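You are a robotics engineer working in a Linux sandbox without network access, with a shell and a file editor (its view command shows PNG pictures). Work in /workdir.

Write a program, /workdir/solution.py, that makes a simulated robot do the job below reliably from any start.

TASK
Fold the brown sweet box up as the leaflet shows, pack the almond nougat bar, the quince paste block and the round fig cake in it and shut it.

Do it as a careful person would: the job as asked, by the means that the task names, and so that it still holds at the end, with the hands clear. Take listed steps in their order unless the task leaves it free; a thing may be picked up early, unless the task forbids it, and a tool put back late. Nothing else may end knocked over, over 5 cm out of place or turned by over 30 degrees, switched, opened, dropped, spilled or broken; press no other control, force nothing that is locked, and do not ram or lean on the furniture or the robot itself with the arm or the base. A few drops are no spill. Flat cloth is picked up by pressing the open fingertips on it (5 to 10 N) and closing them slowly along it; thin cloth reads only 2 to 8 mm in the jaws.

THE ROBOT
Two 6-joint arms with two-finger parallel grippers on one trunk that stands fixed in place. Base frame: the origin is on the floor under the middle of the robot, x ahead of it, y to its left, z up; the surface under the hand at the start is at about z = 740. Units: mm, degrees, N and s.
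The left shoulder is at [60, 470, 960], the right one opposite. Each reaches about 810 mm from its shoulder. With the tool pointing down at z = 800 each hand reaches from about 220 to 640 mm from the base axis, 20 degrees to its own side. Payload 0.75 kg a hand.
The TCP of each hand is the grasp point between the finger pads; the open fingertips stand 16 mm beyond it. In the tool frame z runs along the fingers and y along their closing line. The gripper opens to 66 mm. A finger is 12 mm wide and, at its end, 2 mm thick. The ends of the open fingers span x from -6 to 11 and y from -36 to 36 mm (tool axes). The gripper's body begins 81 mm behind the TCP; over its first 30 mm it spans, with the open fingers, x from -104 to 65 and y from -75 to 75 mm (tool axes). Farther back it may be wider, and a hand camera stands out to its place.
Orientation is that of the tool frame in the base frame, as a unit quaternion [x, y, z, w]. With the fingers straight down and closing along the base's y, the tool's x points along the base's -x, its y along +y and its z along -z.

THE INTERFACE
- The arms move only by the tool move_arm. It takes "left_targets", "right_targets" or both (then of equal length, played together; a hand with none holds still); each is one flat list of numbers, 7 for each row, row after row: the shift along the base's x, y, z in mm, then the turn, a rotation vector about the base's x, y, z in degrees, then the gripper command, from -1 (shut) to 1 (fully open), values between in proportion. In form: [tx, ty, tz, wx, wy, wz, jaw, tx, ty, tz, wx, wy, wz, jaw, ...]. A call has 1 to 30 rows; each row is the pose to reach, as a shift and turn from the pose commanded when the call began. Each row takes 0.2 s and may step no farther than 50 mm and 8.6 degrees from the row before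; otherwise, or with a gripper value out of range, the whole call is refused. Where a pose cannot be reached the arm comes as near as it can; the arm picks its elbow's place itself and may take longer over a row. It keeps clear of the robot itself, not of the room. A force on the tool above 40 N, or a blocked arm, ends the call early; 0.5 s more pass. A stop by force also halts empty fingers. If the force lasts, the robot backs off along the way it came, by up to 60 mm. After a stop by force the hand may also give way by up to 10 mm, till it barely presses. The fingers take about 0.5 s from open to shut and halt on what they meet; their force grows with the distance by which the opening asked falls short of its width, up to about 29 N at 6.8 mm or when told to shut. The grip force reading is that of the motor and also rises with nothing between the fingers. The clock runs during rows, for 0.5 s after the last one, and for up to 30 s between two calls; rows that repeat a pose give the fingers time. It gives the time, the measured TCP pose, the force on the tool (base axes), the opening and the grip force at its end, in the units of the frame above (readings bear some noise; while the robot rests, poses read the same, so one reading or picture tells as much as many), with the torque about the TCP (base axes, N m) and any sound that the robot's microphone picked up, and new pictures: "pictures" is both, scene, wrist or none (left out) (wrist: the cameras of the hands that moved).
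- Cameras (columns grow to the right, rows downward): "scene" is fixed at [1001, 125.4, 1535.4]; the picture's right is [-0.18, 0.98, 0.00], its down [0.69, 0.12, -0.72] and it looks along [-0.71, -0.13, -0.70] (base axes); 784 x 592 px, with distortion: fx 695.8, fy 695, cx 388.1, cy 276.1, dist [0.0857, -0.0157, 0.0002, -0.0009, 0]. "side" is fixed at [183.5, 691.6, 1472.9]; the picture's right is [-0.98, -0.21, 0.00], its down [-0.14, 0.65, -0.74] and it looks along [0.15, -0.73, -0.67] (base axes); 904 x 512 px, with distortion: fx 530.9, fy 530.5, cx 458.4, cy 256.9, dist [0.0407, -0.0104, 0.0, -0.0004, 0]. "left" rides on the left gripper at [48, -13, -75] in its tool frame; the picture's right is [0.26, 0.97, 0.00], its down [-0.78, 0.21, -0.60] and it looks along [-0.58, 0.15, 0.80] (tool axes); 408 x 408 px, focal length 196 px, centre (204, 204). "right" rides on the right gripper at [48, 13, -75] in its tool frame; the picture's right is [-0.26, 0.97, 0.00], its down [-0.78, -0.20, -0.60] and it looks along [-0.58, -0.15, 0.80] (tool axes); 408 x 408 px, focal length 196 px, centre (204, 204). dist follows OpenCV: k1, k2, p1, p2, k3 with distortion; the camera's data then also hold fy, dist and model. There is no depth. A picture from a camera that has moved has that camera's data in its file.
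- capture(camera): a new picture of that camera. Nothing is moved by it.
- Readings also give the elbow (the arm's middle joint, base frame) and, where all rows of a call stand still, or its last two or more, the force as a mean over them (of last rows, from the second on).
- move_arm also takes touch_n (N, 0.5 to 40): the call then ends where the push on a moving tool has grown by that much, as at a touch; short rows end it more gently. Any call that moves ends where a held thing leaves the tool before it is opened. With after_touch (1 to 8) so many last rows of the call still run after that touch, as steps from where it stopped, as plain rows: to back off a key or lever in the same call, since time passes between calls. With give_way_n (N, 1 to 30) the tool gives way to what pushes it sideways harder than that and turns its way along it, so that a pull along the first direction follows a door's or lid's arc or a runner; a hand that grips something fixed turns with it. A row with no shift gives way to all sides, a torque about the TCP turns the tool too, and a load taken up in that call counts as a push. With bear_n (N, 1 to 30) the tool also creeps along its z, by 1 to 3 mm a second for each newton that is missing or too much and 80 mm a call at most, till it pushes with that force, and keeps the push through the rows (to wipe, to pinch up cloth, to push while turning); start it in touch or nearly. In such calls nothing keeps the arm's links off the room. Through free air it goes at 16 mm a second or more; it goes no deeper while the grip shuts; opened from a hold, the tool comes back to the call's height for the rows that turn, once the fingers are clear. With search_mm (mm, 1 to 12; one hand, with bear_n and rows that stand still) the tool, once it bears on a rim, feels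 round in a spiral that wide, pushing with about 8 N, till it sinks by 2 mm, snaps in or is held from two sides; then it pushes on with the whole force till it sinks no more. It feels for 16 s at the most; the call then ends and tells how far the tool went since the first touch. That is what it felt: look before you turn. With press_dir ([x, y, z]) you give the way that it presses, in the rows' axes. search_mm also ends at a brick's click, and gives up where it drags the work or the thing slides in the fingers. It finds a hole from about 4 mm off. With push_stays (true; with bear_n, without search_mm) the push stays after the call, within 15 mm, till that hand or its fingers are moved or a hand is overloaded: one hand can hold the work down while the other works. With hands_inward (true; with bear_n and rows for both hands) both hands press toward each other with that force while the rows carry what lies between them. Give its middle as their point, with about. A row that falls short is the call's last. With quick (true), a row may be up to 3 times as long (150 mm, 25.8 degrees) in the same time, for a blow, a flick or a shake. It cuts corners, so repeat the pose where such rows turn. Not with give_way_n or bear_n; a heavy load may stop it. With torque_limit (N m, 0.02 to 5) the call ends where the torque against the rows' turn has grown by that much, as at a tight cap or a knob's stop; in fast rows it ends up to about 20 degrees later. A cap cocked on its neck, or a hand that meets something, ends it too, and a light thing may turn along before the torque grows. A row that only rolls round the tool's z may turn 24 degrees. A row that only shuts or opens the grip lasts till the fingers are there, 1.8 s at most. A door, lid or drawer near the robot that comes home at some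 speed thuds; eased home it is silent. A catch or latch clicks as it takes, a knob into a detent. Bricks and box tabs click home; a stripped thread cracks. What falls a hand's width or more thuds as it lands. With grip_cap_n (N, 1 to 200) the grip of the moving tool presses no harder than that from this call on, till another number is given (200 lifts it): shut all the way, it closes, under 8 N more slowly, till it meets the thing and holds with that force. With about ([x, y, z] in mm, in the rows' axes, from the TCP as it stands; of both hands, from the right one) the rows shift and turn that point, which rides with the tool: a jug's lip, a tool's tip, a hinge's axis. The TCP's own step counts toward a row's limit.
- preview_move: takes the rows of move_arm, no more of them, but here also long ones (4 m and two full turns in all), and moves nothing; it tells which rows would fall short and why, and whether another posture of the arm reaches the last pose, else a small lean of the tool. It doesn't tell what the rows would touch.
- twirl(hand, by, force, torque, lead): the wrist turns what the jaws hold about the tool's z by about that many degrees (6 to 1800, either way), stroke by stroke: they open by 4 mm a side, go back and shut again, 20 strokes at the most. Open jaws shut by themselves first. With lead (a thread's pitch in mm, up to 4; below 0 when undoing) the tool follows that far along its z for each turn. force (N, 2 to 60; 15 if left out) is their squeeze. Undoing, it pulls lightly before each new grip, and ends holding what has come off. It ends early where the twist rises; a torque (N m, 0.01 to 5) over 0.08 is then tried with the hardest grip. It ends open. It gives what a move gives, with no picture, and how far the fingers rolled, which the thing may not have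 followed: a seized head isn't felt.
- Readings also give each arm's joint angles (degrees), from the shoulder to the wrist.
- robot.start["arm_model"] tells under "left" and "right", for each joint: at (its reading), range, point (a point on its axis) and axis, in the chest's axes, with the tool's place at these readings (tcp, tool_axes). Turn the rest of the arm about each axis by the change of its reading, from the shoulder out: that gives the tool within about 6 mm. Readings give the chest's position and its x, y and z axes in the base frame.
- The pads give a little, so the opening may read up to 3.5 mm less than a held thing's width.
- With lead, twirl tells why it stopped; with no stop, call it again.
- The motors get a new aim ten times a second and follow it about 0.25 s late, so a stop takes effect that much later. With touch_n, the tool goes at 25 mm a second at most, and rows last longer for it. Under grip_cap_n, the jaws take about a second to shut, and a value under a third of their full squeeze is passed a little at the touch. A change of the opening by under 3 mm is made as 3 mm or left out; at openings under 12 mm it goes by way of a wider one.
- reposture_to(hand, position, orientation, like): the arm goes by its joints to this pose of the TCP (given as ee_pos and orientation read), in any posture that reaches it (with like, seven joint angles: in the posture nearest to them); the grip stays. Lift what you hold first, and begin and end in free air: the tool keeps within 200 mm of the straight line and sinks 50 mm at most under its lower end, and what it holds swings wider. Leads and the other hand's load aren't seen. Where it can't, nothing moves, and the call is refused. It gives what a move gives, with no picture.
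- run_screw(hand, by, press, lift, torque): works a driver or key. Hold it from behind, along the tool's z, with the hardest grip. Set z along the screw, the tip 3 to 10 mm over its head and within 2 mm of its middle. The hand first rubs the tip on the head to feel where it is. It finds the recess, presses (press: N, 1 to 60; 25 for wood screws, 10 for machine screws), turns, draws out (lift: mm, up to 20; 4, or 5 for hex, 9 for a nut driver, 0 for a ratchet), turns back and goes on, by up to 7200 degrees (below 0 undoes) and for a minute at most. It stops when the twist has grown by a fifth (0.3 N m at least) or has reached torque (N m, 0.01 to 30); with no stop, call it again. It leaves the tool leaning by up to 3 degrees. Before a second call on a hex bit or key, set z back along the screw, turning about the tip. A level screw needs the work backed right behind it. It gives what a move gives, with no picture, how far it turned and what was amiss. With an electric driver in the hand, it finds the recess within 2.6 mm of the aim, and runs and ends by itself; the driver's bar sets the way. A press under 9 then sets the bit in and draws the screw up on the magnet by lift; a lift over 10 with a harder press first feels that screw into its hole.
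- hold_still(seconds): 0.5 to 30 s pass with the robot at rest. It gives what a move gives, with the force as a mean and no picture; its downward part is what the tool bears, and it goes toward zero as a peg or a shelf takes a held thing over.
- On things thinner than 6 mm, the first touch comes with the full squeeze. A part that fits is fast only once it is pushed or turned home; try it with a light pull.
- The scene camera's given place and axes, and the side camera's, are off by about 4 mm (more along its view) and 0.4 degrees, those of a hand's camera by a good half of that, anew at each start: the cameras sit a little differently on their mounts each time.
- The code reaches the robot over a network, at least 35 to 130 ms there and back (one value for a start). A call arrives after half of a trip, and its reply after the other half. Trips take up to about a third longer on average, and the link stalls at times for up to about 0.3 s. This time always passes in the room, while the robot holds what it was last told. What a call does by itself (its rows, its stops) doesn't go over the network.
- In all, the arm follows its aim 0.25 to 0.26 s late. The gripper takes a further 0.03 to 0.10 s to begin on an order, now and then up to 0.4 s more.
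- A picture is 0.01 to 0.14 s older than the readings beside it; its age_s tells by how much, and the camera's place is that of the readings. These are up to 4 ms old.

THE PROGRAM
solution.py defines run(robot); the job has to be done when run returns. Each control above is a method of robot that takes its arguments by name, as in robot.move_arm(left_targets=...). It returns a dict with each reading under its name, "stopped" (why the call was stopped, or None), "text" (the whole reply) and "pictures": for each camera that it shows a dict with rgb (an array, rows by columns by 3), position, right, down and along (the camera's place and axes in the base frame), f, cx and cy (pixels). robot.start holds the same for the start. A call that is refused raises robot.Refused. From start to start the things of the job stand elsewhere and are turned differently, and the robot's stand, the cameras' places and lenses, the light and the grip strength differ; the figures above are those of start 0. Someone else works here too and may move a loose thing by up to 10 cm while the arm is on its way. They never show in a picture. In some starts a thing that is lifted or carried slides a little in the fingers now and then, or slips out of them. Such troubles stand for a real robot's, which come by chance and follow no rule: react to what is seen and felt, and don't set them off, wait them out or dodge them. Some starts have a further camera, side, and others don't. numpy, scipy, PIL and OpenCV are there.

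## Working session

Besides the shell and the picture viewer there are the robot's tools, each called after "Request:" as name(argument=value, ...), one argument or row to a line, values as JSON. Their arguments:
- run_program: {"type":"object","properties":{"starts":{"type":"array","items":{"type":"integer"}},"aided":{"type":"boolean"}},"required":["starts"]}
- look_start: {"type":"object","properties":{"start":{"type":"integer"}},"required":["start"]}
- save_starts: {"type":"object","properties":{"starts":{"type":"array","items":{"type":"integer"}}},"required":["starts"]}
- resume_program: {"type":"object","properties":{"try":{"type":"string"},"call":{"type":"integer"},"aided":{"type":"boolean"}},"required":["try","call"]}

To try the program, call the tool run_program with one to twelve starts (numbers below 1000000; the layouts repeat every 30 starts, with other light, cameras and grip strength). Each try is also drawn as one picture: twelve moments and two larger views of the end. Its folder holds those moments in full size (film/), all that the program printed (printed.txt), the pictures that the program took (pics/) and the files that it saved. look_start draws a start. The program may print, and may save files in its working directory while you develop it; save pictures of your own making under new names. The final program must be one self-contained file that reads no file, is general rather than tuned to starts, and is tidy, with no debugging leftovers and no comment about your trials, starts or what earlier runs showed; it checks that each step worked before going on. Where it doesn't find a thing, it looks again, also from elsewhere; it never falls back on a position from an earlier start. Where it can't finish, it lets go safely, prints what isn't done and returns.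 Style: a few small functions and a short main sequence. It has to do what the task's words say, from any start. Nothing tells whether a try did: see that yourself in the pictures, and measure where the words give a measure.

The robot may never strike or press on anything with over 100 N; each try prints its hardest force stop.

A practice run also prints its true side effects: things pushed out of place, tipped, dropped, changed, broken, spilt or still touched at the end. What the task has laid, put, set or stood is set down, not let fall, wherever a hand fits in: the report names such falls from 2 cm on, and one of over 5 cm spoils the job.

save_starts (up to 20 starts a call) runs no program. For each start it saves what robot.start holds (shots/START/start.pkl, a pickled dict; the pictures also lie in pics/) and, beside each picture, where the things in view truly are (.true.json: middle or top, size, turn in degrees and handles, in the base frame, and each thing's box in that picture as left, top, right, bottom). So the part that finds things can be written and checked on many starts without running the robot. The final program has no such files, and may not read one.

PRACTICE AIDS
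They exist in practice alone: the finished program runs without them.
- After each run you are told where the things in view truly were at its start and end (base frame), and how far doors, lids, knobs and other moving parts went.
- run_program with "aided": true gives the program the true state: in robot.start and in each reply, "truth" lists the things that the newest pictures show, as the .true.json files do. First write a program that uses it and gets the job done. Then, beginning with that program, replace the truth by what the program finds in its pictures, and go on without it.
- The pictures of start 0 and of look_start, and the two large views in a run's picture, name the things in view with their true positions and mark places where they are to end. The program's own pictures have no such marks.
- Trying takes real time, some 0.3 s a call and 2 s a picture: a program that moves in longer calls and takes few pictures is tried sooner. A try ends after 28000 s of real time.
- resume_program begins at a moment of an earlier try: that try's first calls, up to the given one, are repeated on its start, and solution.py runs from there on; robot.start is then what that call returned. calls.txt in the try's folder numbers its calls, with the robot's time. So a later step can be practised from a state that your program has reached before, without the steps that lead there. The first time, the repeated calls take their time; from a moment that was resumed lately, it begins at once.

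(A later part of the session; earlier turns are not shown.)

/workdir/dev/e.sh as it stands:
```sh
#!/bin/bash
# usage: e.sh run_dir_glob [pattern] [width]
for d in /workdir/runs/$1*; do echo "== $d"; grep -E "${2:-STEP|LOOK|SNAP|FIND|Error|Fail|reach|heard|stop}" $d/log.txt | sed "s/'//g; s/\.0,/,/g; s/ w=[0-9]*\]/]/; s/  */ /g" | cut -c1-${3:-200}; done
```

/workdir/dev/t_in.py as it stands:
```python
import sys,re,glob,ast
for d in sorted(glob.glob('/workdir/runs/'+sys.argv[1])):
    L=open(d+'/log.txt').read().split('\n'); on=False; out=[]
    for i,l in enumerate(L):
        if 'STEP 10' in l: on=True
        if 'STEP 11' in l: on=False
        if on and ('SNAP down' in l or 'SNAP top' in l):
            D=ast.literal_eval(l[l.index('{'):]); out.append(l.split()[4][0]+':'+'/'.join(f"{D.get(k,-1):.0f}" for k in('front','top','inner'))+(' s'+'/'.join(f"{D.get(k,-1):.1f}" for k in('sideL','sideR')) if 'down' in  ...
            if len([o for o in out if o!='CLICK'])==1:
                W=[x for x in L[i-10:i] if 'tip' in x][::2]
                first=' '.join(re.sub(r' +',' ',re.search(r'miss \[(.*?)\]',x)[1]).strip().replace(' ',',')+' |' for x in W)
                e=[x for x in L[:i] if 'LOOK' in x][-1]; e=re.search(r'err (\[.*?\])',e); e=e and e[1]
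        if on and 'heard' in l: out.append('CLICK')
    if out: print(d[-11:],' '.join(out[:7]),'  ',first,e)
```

Request:
run_program(
  starts=[25,34,52,53,111,23,39,9],
  aided=true,
)

```text
start 25: the program ran to its end; ended at 1000 s after 499 calls; force stops 0; side effects: none; picture: runs/058_start25/film.png
truly, at the start (base frame, mm): brown sweet box middle [428.0, -77.0, 741.0], turned 43.0 degrees; almond nougat bar middle [350.0, -329.0, 750.0], turned -170.0 degrees; brown sweet box inside top [427.0, -76.0, 743.0], turned 43.0 degrees; quince paste block middle [608.0, -306.0, 751.0], turned 27.0 degrees; round fig cake middle [484.0, 477.0, 751.0], turned 124.0 degrees; brown sweet box lid middle [263.0, 99.0, 741.0], turned to 0.0 degrees (shut 90.0, open 0.0); brown sweet box right lid wing middle [340.0, 176.0, 741.0], turned to 0.0 degrees (shut 90.0, open 0.0); brown sweet box back wall middle [344.0, 13.0, 741.0], turned to -0.0 degrees (shut 90.0, open 0.0); brown sweet box right back ear middle [431.0, 93.0, 741.0], turned to 0.0 degrees (shut 90.0, open 0.0); brown sweet box left side middle [342.0, -158.0, 741.0], turned to 0.0 degrees (shut 90.0, open 0.0); brown sweet box left front ear middle [426.0, -247.0, 741.0], turned to -0.0 degrees (shut 90.0, open 0.0); brown sweet box lid flap middle [186.0, 182.0, 741.0], turned to 0.0 degrees (shut 90.0, open 0.0); brown sweet box left lid wing middle [182.0, 28.0, 741.0], turned to 0.0 degrees (shut 90.0, open 0.0); brown sweet box left back ear middle [258.0, -68.0, 741.0], turned to 0.0 degrees (shut 90.0, open 0.0); brown sweet box front wall middle [513.0, -167.0, 741.0], turned to -0.0 degrees (shut 90.0, open 0.0); brown sweet box right side middle [514.0, 4.0,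 741.0], turned to 0.0 degrees (shut 90.0, open 0.0)
truly, at the end (base frame, mm): brown sweet box middle [370.0, 7.0, 741.0], turned -1.0 degrees; almond nougat bar middle [401.0, 5.0, 753.0], turned -91.0 degrees; brown sweet box inside top [370.0, 9.0, 743.0], turned -1.0 degrees; quince paste block middle [335.0, -25.0, 754.0], turned 88.0 degrees; round fig cake middle [338.0, 53.0, 754.0], turned 122.0 degrees; brown sweet box wall top middle [368.0, -86.0, 795.0], turned to 89.3 degrees (shut 90.0, open 0.0); brown sweet box back wall middle [372.0, 104.0, 768.0], turned to 88.5 degrees (shut 90.0, open 0.0); brown sweet box left back ear middle [309.0, 102.0, 768.0], turned to 89.5 degrees (shut 90.0, open 0.0); brown sweet box front wall middle [368.0, -90.0, 768.0], turned to 89.5 degrees (shut 90.0, open 0.0); brown sweet box left front ear middle [306.0, -85.0, 768.0], turned to 89.6 degrees (shut 90.0, open 0.0); brown sweet box inner wall middle [368.0, -83.0, 768.0], turned to 91.1 degrees (shut 90.0, open 0.0); brown sweet box lid flap middle [368.0, -79.0, 768.0], turned to 85.6 degrees (shut 90.0, open 0.0); brown sweet box right back ear middle [434.0, 99.0, 768.0], turned to 89.5 degrees (shut 90.0, open 0.0); brown sweet box right front ear middle [430.0, -87.0, 768.0], turned to 89.6 degrees (shut 90.0, open 0.0); brown sweet box lid middle [370.0, 14.0, 792.0], turned to 93.0 degrees (shut 90.0, open 0.0); brown sweet box left lid wing middle [285.0, 12.0, 771.0], turned to 94.7 degrees (shut 90.0, open 0.0)
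truly, parts that move: brown sweet box lid turns from 90 (shut) to 0 (open) degrees: 0 at the start, -0.1 to 93 on the way, 93 at the end; brown sweet box right lid wing turns from 90 (shut) to 0 (open) degrees: 0 at the start, 0 to 161 on the way, 93.4 at the end; brown sweet box back wall turns from 90 (shut) to 0 (open) degrees: -0 at the start, -0.8 to 90.5 on the way, 88.5 at the end; brown sweet box right back ear turns from 90 (shut) to 0 (open) degrees: 0 at the start, -72.5 to 148.4 on the way, 89.5 at the end; brown sweet box left side turns from 90 (shut) to 0 (open) degrees: 0 at the start, 0 to 153.8 on the way, 89.4 at the end; brown sweet box left front ear turns from 90 (shut) to 0 (open) degrees: -0 at the start, -55.3 to 136.1 on the way, 89.6 at the end; brown sweet box lid flap turns from 90 (shut) to 0 (open) degrees: 0 at the start, 0 to 117.5 on the way, 85.6 at the end; brown sweet box left lid wing turns from 90 (shut) to 0 (open) degrees: 0 at the start, 0 to 163 on the way, 94.7 at the end

start 34: the program ran to its end; ended at 856 s after 424 calls; force stops 0; side effects: none; picture: runs/058_start34/film.png
truly, at the start (base frame, mm): brown sweet box middle [376.0, -193.0, 741.0], turned -6.0 degrees; almond nougat bar middle [474.0, -477.0, 750.0], turned 130.0 degrees; brown sweet box inside top [376.0, -191.0, 743.0], turned -6.0 degrees; quince paste block middle [321.0, -458.0, 751.0], turned 140.0 degrees; round fig cake middle [378.0, 326.0, 751.0], turned 179.0 degrees; brown sweet box left back ear middle [271.0, -59.0, 741.0], turned to 0.0 degrees (shut 90.0, open 0.0); brown sweet box left lid wing middle [294.0, 61.0, 741.0], turned to 0.0 degrees (shut 90.0, open 0.0); brown sweet box back wall middle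 [389.0, -71.0, 741.0], turned to -0.0 degrees (shut 90.0, open 0.0); brown sweet box inner wall middle [357.0, -375.0, 741.0], turned to -0.0 degrees (shut 90.0, open 0.0); brown sweet box wall top middle [360.0, -346.0, 741.0], turned to -0.0 degrees (shut 90.0, open 0.0); brown sweet box lid middle [401.0, 47.0, 741.0], turned to 0.0 degrees (shut 90.0, open 0.0); brown sweet box front wall middle [363.0, -316.0, 741.0], turned to -0.0 degrees (shut 90.0, open 0.0); brown sweet box left side middle [258.0, -181.0, 741.0], turned to 0.0 degrees (shut 90.0, open 0.0); brown sweet box left front ear middle [246.0, -303.0, 741.0], turned to -0.0 degrees (shut 90.0, open 0.0); brown sweet box right front ear middle [481.0, -327.0, 741.0], turned to -0.0 degrees (shut 90.0, open 0.0); brown sweet box lid flap middle [412.0, 160.0, 741.0], turned to 0.0 degrees (shut 90.0, open 0.0)
truly, at the end (base frame, mm): brown sweet box middle [373.0, -2.0, 741.0], turned -2.0 degrees; almond nougat bar middle [406.0, -8.0, 753.0], turned 88.0 degrees; brown sweet box inside top [373.0, 0.0, 743.0], turned -2.0 degrees; quince paste block middle [341.0, -37.0, 754.0], turned 88.0 degrees; round fig cake middle [343.0, 47.0, 754.0], turned 176.0 degrees; brown sweet box wall top middle [371.0, -95.0, 795.0], turned to 89.8 degrees (shut 90.0, open 0.0); brown sweet box back wall middle [376.0, 95.0, 768.0], turned to 89.6 degrees (shut 90.0, open 0.0); brown sweet box left back ear middle [314.0, 94.0, 768.0], turned to 89.6 degrees (shut 90.0, open 0.0); brown sweet box front wall middle [370.0, -98.0, 768.0], turned to 89.5 degrees (shut 90.0, open 0.0); brown sweet box left front ear middle [308.0, -93.0, 768.0], turned to 89.6 degrees (shut 90.0, open 0.0); brown sweet box inner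 wall middle [371.0, -92.0, 768.0], turned to 90.6 degrees (shut 90.0, open 0.0); brown sweet box lid flap middle [371.0, -88.0, 766.0], turned to 86.4 degrees (shut 90.0, open 0.0); brown sweet box right back ear middle [438.0, 90.0, 768.0], turned to 89.6 degrees (shut 90.0, open 0.0); brown sweet box right front ear middle [433.0, -97.0, 768.0], turned to 89.6 degrees (shut 90.0, open 0.0); brown sweet box lid middle [373.0, 4.0, 791.0], turned to 92.3 degrees (shut 90.0, open 0.0); brown sweet box left lid wing middle [288.0, 3.0, 770.0], turned to 94.0 degrees (shut 90.0, open 0.0)
truly, parts that move: brown sweet box left back ear turns from 90 (shut) to 0 (open) degrees: 0 at the start, -57.1 to 146.8 on the way, 89.6 at the end; brown sweet box left lid wing turns from 90 (shut) to 0 (open) degrees: 0 at the start, 0 to 160.5 on the way, 94 at the end; brown sweet box back wall turns from 90 (shut) to 0 (open) degrees: -0 at the start, -0.2 to 90.5 on the way, 89.6 at the end; brown sweet box inner wall turns from 90 (shut) to 0 (open) degrees: -0 at the start, -0 to 111 on the way, 90.6 at the end; brown sweet box wall top turns from 90 (shut) to 0 (open) degrees: -0 at the start, -0 to 96.9 on the way, 89.8 at the end; brown sweet box lid turns from 90 (shut) to 0 (open) degrees: 0 at the start, -1.2 to 92.3 on the way, 92.3 at the end; brown sweet box front wall turns from 90 (shut) to 0 (open) degrees: -0 at the start, -0.1 to 96.2 on the way, 89.5 at the end; brown sweet box left side turns from 90 (shut) to 0 (open) degrees: 0 at the start, 0 to 154.4 on the way, 89 at the end

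start 52: the program ran to its end; ended at 846 s after 418 calls; force stops 0; side effects: none; picture: runs/058_start52/film.png
truly, at the start (base frame, mm): brown sweet box middle [434.0, -90.0, 741.0], turned -10.0 degrees; almond nougat bar middle [310.0, -455.0, 750.0], turned 158.0 degrees; brown sweet box inside top [434.0, -89.0, 743.0], turned -10.0 degrees; quince paste block middle [544.0, -479.0, 751.0], turned 46.0 degrees; round fig cake middle [650.0, 310.0, 751.0], turned -161.0 degrees; brown sweet box left back ear middle [338.0, 50.0, 741.0], turned to 0.0 degrees (shut 90.0, open 0.0); brown sweet box back wall middle [455.0, 31.0, 741.0], turned to -0.0 degrees (shut 90.0, open 0.0); brown sweet box left side middle [318.0, -71.0, 741.0], turned to 0.0 degrees (shut 90.0, open 0.0); brown sweet box left lid wing middle [369.0, 169.0, 741.0], turned to 0.0 degrees (shut 90.0, open 0.0); brown sweet box inner wall middle [403.0, -270.0, 741.0], turned to -0.0 degrees (shut 90.0, open 0.0); brown sweet box lid middle [475.0, 147.0, 741.0], turned to 0.0 degrees (shut 90.0, open 0.0); brown sweet box wall top middle [408.0, -241.0, 741.0], turned to -0.0 degrees (shut 90.0, open 0.0); brown sweet box front wall middle [413.0, -212.0, 741.0], turned to -0.0 degrees (shut 90.0, open 0.0); brown sweet box left front ear middle [297.0, -191.0, 741.0], turned to -0.0 degrees (shut 90.0, open 0.0); brown sweet box right back ear middle [571.0, 10.0, 741.0], turned to 0.0 degrees (shut 90.0, open 0.0); brown sweet box right front ear middle [530.0, -231.0, 741.0], turned to -0.0 degrees (shut 90.0, open 0.0)
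truly, at the end (base frame, mm): brown sweet box middle [359.0, -3.0, 741.0], turned 0.0 degrees; almond nougat bar middle [389.0, -8.0, 753.0], turned 90.0 degrees; brown sweet box inside top [359.0, -2.0, 743.0], turned 0.0 degrees; quince paste block middle [326.0, -37.0, 754.0], turned 89.0 degrees; round fig cake middle [327.0, 42.0, 754.0], turned -162.0 degrees; brown sweet box wall top middle [358.0, -97.0, 795.0], turned to 89.9 degrees (shut 90.0, open 0.0); brown sweet box front wall middle [358.0, -100.0, 768.0], turned to 89.5 degrees (shut 90.0, open 0.0); brown sweet box inner wall middle [358.0, -94.0, 768.0], turned to 90.5 degrees (shut 90.0, open 0.0); brown sweet box left front ear middle [296.0, -96.0, 768.0], turned to 89.6 degrees (shut 90.0, open 0.0); brown sweet box back wall middle [359.0, 94.0, 768.0], turned to 89.3 degrees (shut 90.0, open 0.0); brown sweet box lid flap middle [358.0, -90.0, 768.0], turned to 86.6 degrees (shut 90.0, open 0.0); brown sweet box right front ear middle [420.0, -97.0, 768.0], turned to 89.6 degrees (shut 90.0, open 0.0); brown sweet box left back ear middle [297.0, 90.0, 768.0], turned to 89.6 degrees (shut 90.0, open 0.0); brown sweet box right back ear middle [421.0, 90.0, 768.0], turned to 89.6 degrees (shut 90.0, open 0.0); brown sweet box lid middle [359.0, 2.0, 792.0], turned to 92.2 degrees (shut 90.0, open 0.0); brown sweet box left side middle [267.0, -3.0, 768.0], turned to 89.4 degrees (shut 90.0, open 0.0)
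truly, parts that move: brown sweet box left back ear turns from 90 (shut) to 0 (open) degrees: 0 at the start, -50.2 to 146.3 on the way, 89.6 at the end; brown sweet box back wall turns from 90 (shut) to 0 (open) degrees: -0 at the start, -0.2 to 90.5 on the way, 89.3 at the end; brown sweet box left side turns from 90 (shut) to 0 (open) degrees: 0 at the start, 0 to 152.4 on the way, 89.4 at the end; brown sweet box left lid wing turns from 90 (shut) to 0 (open) degrees: 0 at the start, 0 to 160.1 on the way, 93.7 at the end; brown sweet box inner wall turns from 90 (shut) to 0 (open) degrees: -0 at the start, -0 to 109.7 on the way, 90.5 at the end; brown sweet box lid turns from 90 (shut) to 0 (open) degrees: 0 at the start, -3.1 to 92.2 on the way, 92.2 at the end; brown sweet box wall top turns from 90 (shut) to 0 (open) degrees: -0 at the start, -0 to 96.4 on the way, 89.9 at the end; brown sweet box front wall turns from 90 (shut) to 0 (open) degrees: -0 at the start, -0 to 91.4 on the way, 89.5 at the end

start 53: the program ran to its end; ended at 826 s after 414 calls; force stops 0; side effects: none; picture: runs/058_start53/film.png
truly, at the start (base frame, mm): brown sweet box middle [438.0, -31.0, 741.0], turned 22.0 degrees; almond nougat bar middle [489.0, -357.0, 750.0], turned 108.0 degrees; brown sweet box inside top [437.0, -29.0, 743.0], turned 22.0 degrees; quince paste block middle [618.0, -397.0, 751.0], turned -47.0 degrees; round fig cake middle [546.0, 406.0, 751.0], turned -28.0 degrees; brown sweet box back wall middle [391.0, 83.0, 741.0], turned to -0.0 degrees (shut 90.0, open 0.0); brown sweet box left back ear middle [282.0, 37.0, 741.0], turned to 0.0 degrees (shut 90.0, open 0.0); brown sweet box lid middle [346.0, 192.0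, 741.0], turned to 0.0 degrees (shut 90.0, open 0.0); brown sweet box left front ear middle [376.0, -189.0, 741.0], turned to -0.0 degrees (shut 90.0, open 0.0); brown sweet box left lid wing middle [245.0, 154.0, 741.0], turned to 0.0 degrees (shut 90.0, open 0.0); brown sweet box left side middle [329.0, -76.0, 741.0], turned to 0.0 degrees (shut 90.0, open 0.0); brown sweet box right back ear middle [500.0, 127.0, 741.0], turned to 0.0 degrees (shut 90.0, open 0.0); brown sweet box inner wall middle [507.0, -200.0, 741.0], turned to -0.0 degrees (shut 90.0, open 0.0); brown sweet box wall top middle [496.0, -173.0, 741.0], turned to -0.0 degrees (shut 90.0, open 0.0); brown sweet box front wall middle [485.0, -145.0, 741.0], turned to -0.0 degrees (shut 90.0, open 0.0); brown sweet box right lid wing middle [444.0, 236.0, 741.0], turned to 0.0 degrees (shut 90.0, open 0.0)
truly, at the end (base frame, mm): brown sweet box middle [365.0, -1.0, 741.0], turned 0.0 degrees; almond nougat bar middle [395.0, 3.0, 753.0], turned 90.0 degrees; brown sweet box inside top [365.0, 0.0, 743.0], turned 0.0 degrees; quince paste block middle [332.0, -36.0, 754.0], turned -89.0 degrees; round fig cake middle [335.0, 47.0, 754.0], turned -29.0 degrees; brown sweet box wall top middle [365.0, -95.0, 795.0], turned to 90.2 degrees (shut 90.0, open 0.0); brown sweet box front wall middle [365.0, -98.0, 768.0], turned to 89.5 degrees (shut 90.0, open 0.0); brown sweet box back wall middle [365.0, 96.0, 768.0], turned to 87.7 degrees (shut 90.0, open 0.0); brown sweet box left front ear middle [303.0, -95.0, 768.0], turned to 89.6 degrees (shut 90.0, open 0.0); brown sweet box inner wall middle [365.0, -92.0, 768.0], turned to 90.2 degrees (shut 90.0, open 0.0); brown sweet box left back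 ear middle [302.0, 92.0, 768.0], turned to 89.5 degrees (shut 90.0, open 0.0); brown sweet box lid flap middle [365.0, -87.0, 768.0], turned to 84.6 degrees (shut 90.0, open 0.0); brown sweet box right front ear middle [428.0, -94.0, 768.0], turned to 89.6 degrees (shut 90.0, open 0.0); brown sweet box right back ear middle [427.0, 92.0, 768.0], turned to 89.5 degrees (shut 90.0, open 0.0); brown sweet box lid middle [365.0, 6.0, 792.0], turned to 93.8 degrees (shut 90.0, open 0.0); brown sweet box left lid wing middle [279.0, 3.0, 771.0], turned to 93.1 degrees (shut 90.0, open 0.0)
truly, parts that move: brown sweet box back wall turns from 90 (shut) to 0 (open) degrees: -0 at the start, -0.6 to 90.5 on the way, 87.7 at the end; brown sweet box left back ear turns from 90 (shut) to 0 (open) degrees: 0 at the start, -59.8 to 149.6 on the way, 89.5 at the end; brown sweet box lid turns from 90 (shut) to 0 (open) degrees: 0 at the start, -1.2 to 93.8 on the way, 93.8 at the end; brown sweet box left front ear turns from 90 (shut) to 0 (open) degrees: -0 at the start, -59.9 to 137.3 on the way, 89.6 at the end; brown sweet box left lid wing turns from 90 (shut) to 0 (open) degrees: 0 at the start, 0 to 159.4 on the way, 93.1 at the end; brown sweet box left side turns from 90 (shut) to 0 (open) degrees: 0 at the start, 0 to 155.2 on the way, 89.8 at the end; brown sweet box right back ear turns from 90 (shut) to 0 (open) degrees: 0 at the start, -70.7 to 147 on the way, 89.5 at the end; brown sweet box inner wall turns from 90 (shut) to 0 (open) degrees: -0 at the start, -0 to 111.1 on the way, 90.2 at the end

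start 111: the program ran to its end; ended at 868 s after 420 calls; force stops 0; side effects: none; picture: runs/058_start111/film.png
truly, at the start (base frame, mm): brown sweet box middle [418.0, -1.0, 741.0], turned -4.0 degrees; almond nougat bar middle [517.0, -385.0, 750.0], turned -14.0 degrees; brown sweet box inside top [418.0, 0.0, 743.0], turned -4.0 degrees; quince paste block middle [371.0, -318.0, 751.0], turned 105.0 degrees; round fig cake middle [506.0, 466.0, 751.0], turned -151.0 degrees; brown sweet box inner wall middle [405.0, -184.0, 741.0], turned to -0.0 degrees (shut 90.0, open 0.0); brown sweet box wall top middle [407.0, -154.0, 741.0], turned to -0.0 degrees (shut 90.0, open 0.0); brown sweet box front wall middle [410.0, -124.0, 741.0], turned to -0.0 degrees (shut 90.0, open 0.0); brown sweet box right front ear middle [527.0, -132.0, 741.0], turned to -0.0 degrees (shut 90.0, open 0.0); brown sweet box left back ear middle [309.0, 129.0, 741.0], turned to 0.0 degrees (shut 90.0, open 0.0); brown sweet box left front ear middle [292.0, -116.0, 741.0], turned to -0.0 degrees (shut 90.0, open 0.0); brown sweet box back wall middle [427.0, 122.0, 741.0], turned to -0.0 degrees (shut 90.0, open 0.0); brown sweet box left side middle [300.0, 7.0, 741.0], turned to 0.0 degrees (shut 90.0, open 0.0); brown sweet box left lid wing middle [327.0, 250.0, 741.0], turned to 0.0 degrees (shut 90.0, open 0.0); brown sweet box lid middle [435.0, 239.0, 741.0], turned to 0.0 degrees (shut 90.0, open 0.0); brown sweet box right side middle [536.0, -10.0, 741.0], turned to 0.0 degrees (shut 90.0, open 0.0)
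truly, at the end (base frame, mm): brown sweet box middle [372.0, -3.0, 741.0], turned -1.0 degrees; almond nougat bar middle [402.0, -10.0, 753.0], turned -91.0 degrees; brown sweet box inside top [372.0, -1.0, 743.0], turned -1.0 degrees; quince paste block middle [338.0, -41.0, 754.0], turned 88.0 degrees; round fig cake middle [341.0, 46.0, 754.0], turned -152.0 degrees; brown sweet box wall top middle [371.0, -97.0, 795.0], turned to 88.7 degrees (shut 90.0, open 0.0); brown sweet box back wall middle [373.0, 94.0, 768.0], turned to 89.0 degrees (shut 90.0, open 0.0); brown sweet box left back ear middle [311.0, 91.0, 768.0], turned to 89.5 degrees (shut 90.0, open 0.0); brown sweet box front wall middle [371.0, -100.0, 768.0], turned to 89.5 degrees (shut 90.0, open 0.0); brown sweet box left front ear middle [308.0, -96.0, 768.0], turned to 89.6 degrees (shut 90.0, open 0.0); brown sweet box inner wall middle [371.0, -93.0, 769.0], turned to 91.7 degrees (shut 90.0, open 0.0); brown sweet box lid flap middle [371.0, -89.0, 767.0], turned to 85.9 degrees (shut 90.0, open 0.0); brown sweet box right back ear middle [436.0, 89.0, 768.0], turned to 89.6 degrees (shut 90.0, open 0.0); brown sweet box right front ear middle [433.0, -97.0, 768.0], turned to 89.6 degrees (shut 90.0, open 0.0); brown sweet box lid middle [372.0, 3.0, 792.0], turned to 92.7 degrees (shut 90.0, open 0.0); brown sweet box left lid wing middle [286.0, 1.0, 771.0], turned to 93.6 degrees (shut 90.0, open 0.0)
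truly, parts that move: brown sweet box inner wall turns from 90 (shut) to 0 (open) degrees: -0 at the start, -0 to 113 on the way, 91.7 at the end; brown sweet box wall top turns from 90 (shut) to 0 (open) degrees: -0 at the start, -0.1 to 96.6 on the way, 88.7 at the end; brown sweet box front wall turns from 90 (shut) to 0 (open) degrees: -0 at the start, -0.1 to 91.8 on the way, 89.5 at the end; brown sweet box right front ear turns from 90 (shut) to 0 (open) degrees: -0 at the start, -72 to 139.1 on the way, 89.6 at the end; brown sweet box left back ear turns from 90 (shut) to 0 (open) degrees: 0 at the start, -56.2 to 147.9 on the way, 89.5 at the end; brown sweet box left front ear turns from 90 (shut) to 0 (open) degrees: -0 at the start, -56.2 to 136.7 on the way, 89.6 at the end; brown sweet box back wall turns from 90 (shut) to 0 (open) degrees: -0 at the start, -0.9 to 90.5 on the way, 89 at the end; brown sweet box left side turns from 90 (shut) to 0 (open) degrees: 0 at the start, 0 to 154.1 on the way, 89.3 at the end

start 23: the program ran to its end; ended at 915 s after 452 calls; force stops 0; side effects: none; picture: runs/058_start23/film.png
truly, at the start (base frame, mm): brown sweet box middle [438.0, -31.0, 741.0], turned 22.0 degrees; almond nougat bar middle [489.0, -357.0, 750.0], turned 108.0 degrees; brown sweet box inside top [437.0, -29.0, 743.0], turned 22.0 degrees; quince paste block middle [618.0, -396.0, 751.0], turned -47.0 degrees; round fig cake middle [546.0, 406.0, 751.0], turned -28.0 degrees; brown sweet box back wall middle [391.0, 83.0, 741.0], turned to -0.0 degrees (shut 90.0, open 0.0); brown sweet box lid middle [346.0, 192.0, 741.0], turned to 0.0 degrees (shut 90.0, open 0.0); brown sweet box left lid wing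 middle [245.0, 154.0, 741.0], turned to 0.0 degrees (shut 90.0, open 0.0); brown sweet box left back ear middle [282.0, 37.0, 741.0], turned to 0.0 degrees (shut 90.0, open 0.0); brown sweet box right lid wing middle [444.0, 236.0, 741.0], turned to 0.0 degrees (shut 90.0, open 0.0); brown sweet box right back ear middle [500.0, 127.0, 741.0], turned to 0.0 degrees (shut 90.0, open 0.0); brown sweet box lid flap middle [303.0, 297.0, 741.0], turned to 0.0 degrees (shut 90.0, open 0.0); brown sweet box left front ear middle [376.0, -189.0, 741.0], turned to -0.0 degrees (shut 90.0, open 0.0); brown sweet box left side middle [329.0, -76.0, 741.0], turned to 0.0 degrees (shut 90.0, open 0.0); brown sweet box right side middle [547.0, 14.0, 741.0], turned to 0.0 degrees (shut 90.0, open 0.0); brown sweet box front wall middle [485.0, -145.0, 741.0], turned to -0.0 degrees (shut 90.0, open 0.0)
truly, at the end (base frame, mm): brown sweet box middle [363.0, -2.0, 741.0], turned -1.0 degrees; almond nougat bar middle [394.0, -4.0, 753.0], turned 89.0 degrees; brown sweet box inside top [363.0, 0.0, 743.0], turned -1.0 degrees; quince paste block middle [332.0, -39.0, 754.0], turned -90.0 degrees; round fig cake middle [333.0, 47.0, 754.0], turned -25.0 degrees; brown sweet box wall top middle [361.0, -95.0, 795.0], turned to 84.0 degrees (shut 90.0, open 0.0); brown sweet box front wall middle [361.0, -99.0, 768.0], turned to 89.5 degrees (shut 90.0, open 0.0); brown sweet box inner wall middle [361.0, -92.0, 769.0], turned to 96.1 degrees (shut 90.0, open 0.0); brown sweet box left front ear middle [299.0, -94.0, 768.0], turned to 89.6 degrees (shut 90.0, open 0.0); brown sweet box back wall middle [364.0, 95.0, 768.0], turned to 89.3 degrees (shut 90.0, open 0.0); brown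 sweet box lid flap middle [361.0, -88.0, 766.0], turned to 86.2 degrees (shut 90.0, open 0.0); brown sweet box right front ear middle [424.0, -96.0, 768.0], turned to 89.6 degrees (shut 90.0, open 0.0); brown sweet box left back ear middle [302.0, 93.0, 768.0], turned to 89.6 degrees (shut 90.0, open 0.0); brown sweet box right back ear middle [427.0, 91.0, 768.0], turned to 89.6 degrees (shut 90.0, open 0.0); brown sweet box lid middle [363.0, 4.0, 791.0], turned to 92.7 degrees (shut 90.0, open 0.0); brown sweet box left side middle [271.0, 0.0, 768.0], turned to 89.7 degrees (shut 90.0, open 0.0)
truly, parts that move: brown sweet box back wall turns from 90 (shut) to 0 (open) degrees: -0 at the start, -0.7 to 90.5 on the way, 89.3 at the end; brown sweet box lid turns from 90 (shut) to 0 (open) degrees: 0 at the start, -0.6 to 92.7 on the way, 92.7 at the end; brown sweet box left lid wing turns from 90 (shut) to 0 (open) degrees: 0 at the start, 0 to 161.5 on the way, 94.4 at the end; brown sweet box left back ear turns from 90 (shut) to 0 (open) degrees: 0 at the start, -67.3 to 148.4 on the way, 89.6 at the end; brown sweet box right lid wing turns from 90 (shut) to 0 (open) degrees: 0 at the start, 0 to 162.2 on the way, 94.3 at the end; brown sweet box right back ear turns from 90 (shut) to 0 (open) degrees: 0 at the start, -73 to 147.4 on the way, 89.6 at the end; brown sweet box lid flap turns from 90 (shut) to 0 (open) degrees: 0 at the start, -0.6 to 119.2 on the way, 86.2 at the end; brown sweet box left front ear turns from 90 (shut) to 0 (open) degrees: -0 at the start, -67.4 to 138.3 on the way, 89.6 at the end

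start 39: the program ran to its end; ended at 923 s after 463 calls; force stops 0; side effects: none; picture: runs/058_start39/film.png
truly, at the start (base frame, mm): brown sweet box middle [445.0, 35.0, 741.0], turned 155.0 degrees; almond nougat bar middle [319.0, -450.0, 750.0], turned 106.0 degrees; brown sweet box inside top [444.0, 33.0, 743.0], turned 155.0 degrees; quince paste block middle [468.0, -480.0, 751.0], turned -116.0 degrees; round fig cake middle [516.0, 361.0, 751.0], turned -169.0 degrees; brown sweet box right side middle [337.0, 84.0, 741.0], turned to 0.0 degrees (shut 90.0, open 0.0); brown sweet box left lid wing middle [440.0, -233.0, 741.0], turned to 0.0 degrees (shut 90.0, open 0.0); brown sweet box lid middle [343.0, -184.0, 741.0], turned to 0.0 degrees (shut 90.0, open 0.0); brown sweet box lid flap middle [296.0, -287.0, 741.0], turned to 0.0 degrees (shut 90.0, open 0.0); brown sweet box right front ear middle [389.0, 195.0, 741.0], turned to -0.0 degrees (shut 90.0, open 0.0); brown sweet box right back ear middle [286.0, -27.0, 741.0], turned to 0.0 degrees (shut 90.0, open 0.0); brown sweet box front wall middle [496.0, 146.0, 741.0], turned to -0.0 degrees (shut 90.0, open 0.0); brown sweet box back wall middle [393.0, -77.0, 741.0], turned to -0.0 degrees (shut 90.0, open 0.0); brown sweet box wall top middle [509.0, 174.0, 741.0], turned to -0.0 degrees (shut 90.0, open 0.0); brown sweet box left back ear middle [500.0, -126.0, 741.0], turned to 0.0 degrees (shut 90.0, open 0.0); brown sweet box right lid wing middle [244.0, -142.0, 741.0], turned to 0.0 degrees (shut 90.0, open 0.0)
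truly, at the end (base frame, mm): brown sweet box middle [371.0, 1.0, 741.0], turned -179.0 degrees; almond nougat bar middle [399.0, 5.0, 753.0], turned 91.0 degrees; brown sweet box inside top [371.0, 0.0, 743.0], turned -179.0 degrees; quince paste block middle [336.0, -30.0, 754.0], turned -89.0 degrees; round fig cake middle [337.0, 50.0, 754.0], turned -168.0 degrees; brown sweet box wall top middle [369.0, 95.0, 795.0], turned to 90.1 degrees (shut 90.0, open 0.0); brown sweet box front wall middle [369.0, 98.0, 768.0], turned to 89.5 degrees (shut 90.0, open 0.0); brown sweet box right front ear middle [307.0, 94.0, 768.0], turned to 89.6 degrees (shut 90.0, open 0.0); brown sweet box inner wall middle [369.0, 91.0, 768.0], turned to 90.2 degrees (shut 90.0, open 0.0); brown sweet box back wall middle [372.0, -96.0, 768.0], turned to 87.8 degrees (shut 90.0, open 0.0); brown sweet box right back ear middle [310.0, -93.0, 768.0], turned to 89.5 degrees (shut 90.0, open 0.0); brown sweet box lid flap middle [369.0, 87.0, 766.0], turned to 84.3 degrees (shut 90.0, open 0.0); brown sweet box left front ear middle [432.0, 96.0, 768.0], turned to 89.6 degrees (shut 90.0, open 0.0); brown sweet box left back ear middle [435.0, -91.0, 768.0], turned to 89.5 degrees (shut 90.0, open 0.0); brown sweet box lid middle [371.0, -6.0, 791.0], turned to 94.2 degrees (shut 90.0, open 0.0); brown sweet box right lid wing middle [285.0, -4.0, 770.0], turned to 93.5 degrees (shut 90.0, open 0.0)
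truly, parts that move: brown sweet box right side turns from 90 (shut) to 0 (open) degrees: 0 at the start, 0 to 152.5 on the way, 89.4 at the end; brown sweet box left lid wing turns from 90 (shut) to 0 (open) degrees: 0 at the start, 0 to 159.5 on the way, 92.6 at the end; brown sweet box lid turns from 90 (shut) to 0 (open) degrees: 0 at the start, -1.4 to 94.3 on the way, 94.2 at the end; brown sweet box lid flap turns from 90 (shut) to 0 (open) degrees: 0 at the start, 0 to 117.1 on the way, 84.3 at the end; brown sweet box right front ear turns from 90 (shut) to 0 (open) degrees: -0 at the start, -50.5 to 136.7 on the way, 89.6 at the end; brown sweet box right back ear turns from 90 (shut) to 0 (open) degrees: 0 at the start, -50.5 to 147.9 on the way, 89.5 at the end; brown sweet box front wall turns from 90 (shut) to 0 (open) degrees: -0 at the start, -0.1 to 92.5 on the way, 89.5 at the end; brown sweet box back wall turns from 90 (shut) to 0 (open) degrees: -0 at the start, -0.1 to 90.5 on the way, 87.8 at the end

start 9: the program ran to its end; ended at 837 s after 424 calls; force stops 0; side effects: none; picture: runs/058_start9/film.png
truly, at the start (base frame, mm): brown sweet box middle [445.0, 35.0, 741.0], turned 155.0 degrees; almond nougat bar middle [319.0, -450.0, 750.0], turned 106.0 degrees; brown sweet box inside top [444.0, 33.0, 743.0], turned 155.0 degrees; quince paste block middle [468.0, -480.0, 751.0], turned -117.0 degrees; round fig cake middle [516.0, 361.0, 751.0], turned -169.0 degrees; brown sweet box lid middle [343.0, -184.0, 741.0], turned to 0.0 degrees (shut 90.0, open 0.0); brown sweet box right side middle [337.0, 84.0, 741.0], turned to 0.0 degrees (shut 90.0, open 0.0); brown sweet box left lid wing middle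 [440.0, -233.0, 741.0], turned to 0.0 degrees (shut 90.0, open 0.0); brown sweet box lid flap middle [296.0, -287.0, 741.0], turned to 0.0 degrees (shut 90.0, open 0.0); brown sweet box right back ear middle [286.0, -27.0, 741.0], turned to 0.0 degrees (shut 90.0, open 0.0); brown sweet box right lid wing middle [244.0, -142.0, 741.0], turned to 0.0 degrees (shut 90.0, open 0.0); brown sweet box back wall middle [393.0, -77.0, 741.0], turned to -0.0 degrees (shut 90.0, open 0.0); brown sweet box right front ear middle [389.0, 195.0, 741.0], turned to -0.0 degrees (shut 90.0, open 0.0); brown sweet box left back ear middle [500.0, -126.0, 741.0], turned to 0.0 degrees (shut 90.0, open 0.0); brown sweet box front wall middle [496.0, 146.0, 741.0], turned to -0.0 degrees (shut 90.0, open 0.0); brown sweet box wall top middle [509.0, 174.0, 741.0], turned to -0.0 degrees (shut 90.0, open 0.0)
truly, at the end (base frame, mm): brown sweet box middle [370.0, -3.0, 741.0], turned -179.0 degrees; brown sweet box inside top [370.0, -4.0, 743.0], turned -179.0 degrees; round fig cake middle [336.0, 44.0, 754.0], turned -167.0 degrees; brown sweet box wall top middle [368.0, 91.0, 795.0], turned to 90.4 degrees (shut 90.0, open 0.0); brown sweet box back wall middle [372.0, -100.0, 768.0], turned to 88.0 degrees (shut 90.0, open 0.0); brown sweet box right back ear middle [310.0, -97.0, 768.0], turned to 89.5 degrees (shut 90.0, open 0.0); brown sweet box front wall middle [368.0, 94.0, 768.0], turned to 89.5 degrees (shut 90.0, open 0.0); brown sweet box right front ear middle [306.0, 89.0, 768.0], turned to 89.6 degrees (shut 90.0, open 0.0); brown sweet box inner wall middle [368.0, 88.0, 768.0], turned to 90.1 degrees (shut 90.0, open 0.0); brown sweet box lid flap middle [368.0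, 83.0, 767.0], turned to 84.6 degrees (shut 90.0, open 0.0); brown sweet box left back ear middle [434.0, -95.0, 768.0], turned to 89.5 degrees (shut 90.0, open 0.0); brown sweet box left front ear middle [430.0, 92.0, 768.0], turned to 89.6 degrees (shut 90.0, open 0.0); brown sweet box lid middle [370.0, -10.0, 792.0], turned to 93.9 degrees (shut 90.0, open 0.0); brown sweet box right lid wing middle [285.0, -9.0, 771.0], turned to 94.3 degrees (shut 90.0, open 0.0); brown sweet box right side middle [278.0, -5.0, 768.0], turned to 89.5 degrees (shut 90.0, open 0.0); brown sweet box left lid wing middle [457.0, -5.0, 771.0], turned to 91.0 degrees (shut 90.0, open 0.0)
truly, parts that move: brown sweet box lid turns from 90 (shut) to 0 (open) degrees: 0 at the start, 0 to 93.9 on the way, 93.9 at the end; brown sweet box right side turns from 90 (shut) to 0 (open) degrees: 0 at the start, 0 to 155.1 on the way, 89.5 at the end; brown sweet box left lid wing turns from 90 (shut) to 0 (open) degrees: 0 at the start, 0 to 157.2 on the way, 91 at the end; brown sweet box lid flap turns from 90 (shut) to 0 (open) degrees: 0 at the start, 0 to 117.6 on the way, 84.6 at the end; brown sweet box right back ear turns from 90 (shut) to 0 (open) degrees: 0 at the start, -59.5 to 148.3 on the way, 89.5 at the end; brown sweet box right lid wing turns from 90 (shut) to 0 (open) degrees: 0 at the start, 0 to 162.6 on the way, 94.3 at the end; brown sweet box back wall turns from 90 (shut) to 0 (open) degrees: -0 at the start, -0.7 to 90.5 on the way, 88 at the end; brown sweet box right front ear turns from 90 (shut) to 0 (open) degrees: -0 at the start, -59.6 to 137.2 on the way, 89.6 at the end
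```

```bash
cd /workdir; for d in runs/058_*; do echo "== $d"; cat $d/printed.txt | cut -c1-200 | tail -5; done; bash dev/e.sh 058_ "Failed|Error|Refused" 160; python dev/t_in.py 'runs/058_*' 2>&1 | cut -c1-260 | tail -30
```

```text
== runs/058_start111
== runs/058_start23
== runs/058_start25
== runs/058_start34
== runs/058_start39
== runs/058_start52
== runs/058_start53
== runs/058_start9
== /workdir/runs/058_start111
== /workdir/runs/058_start23
[204 t=449.3] Failed While rolling in the inner wall: the right hand cannot reach [409. -87. 763.].
== /workdir/runs/058_start25
[226 t=473.7] Failed While rolling in the inner wall: the right hand cannot reach [408. -87. 763.].
[260 t=547.4] Failed While rolling in the inner wall: the right hand cannot reach [412. -83. 763.].
== /workdir/runs/058_start34
== /workdir/runs/058_start39
[225 t=474.5] Failed While rolling in the inner wall: the left hand cannot reach [414. 89. 763.].
== /workdir/runs/058_start52
== /workdir/runs/058_start53
== /workdir/runs/058_start9
```

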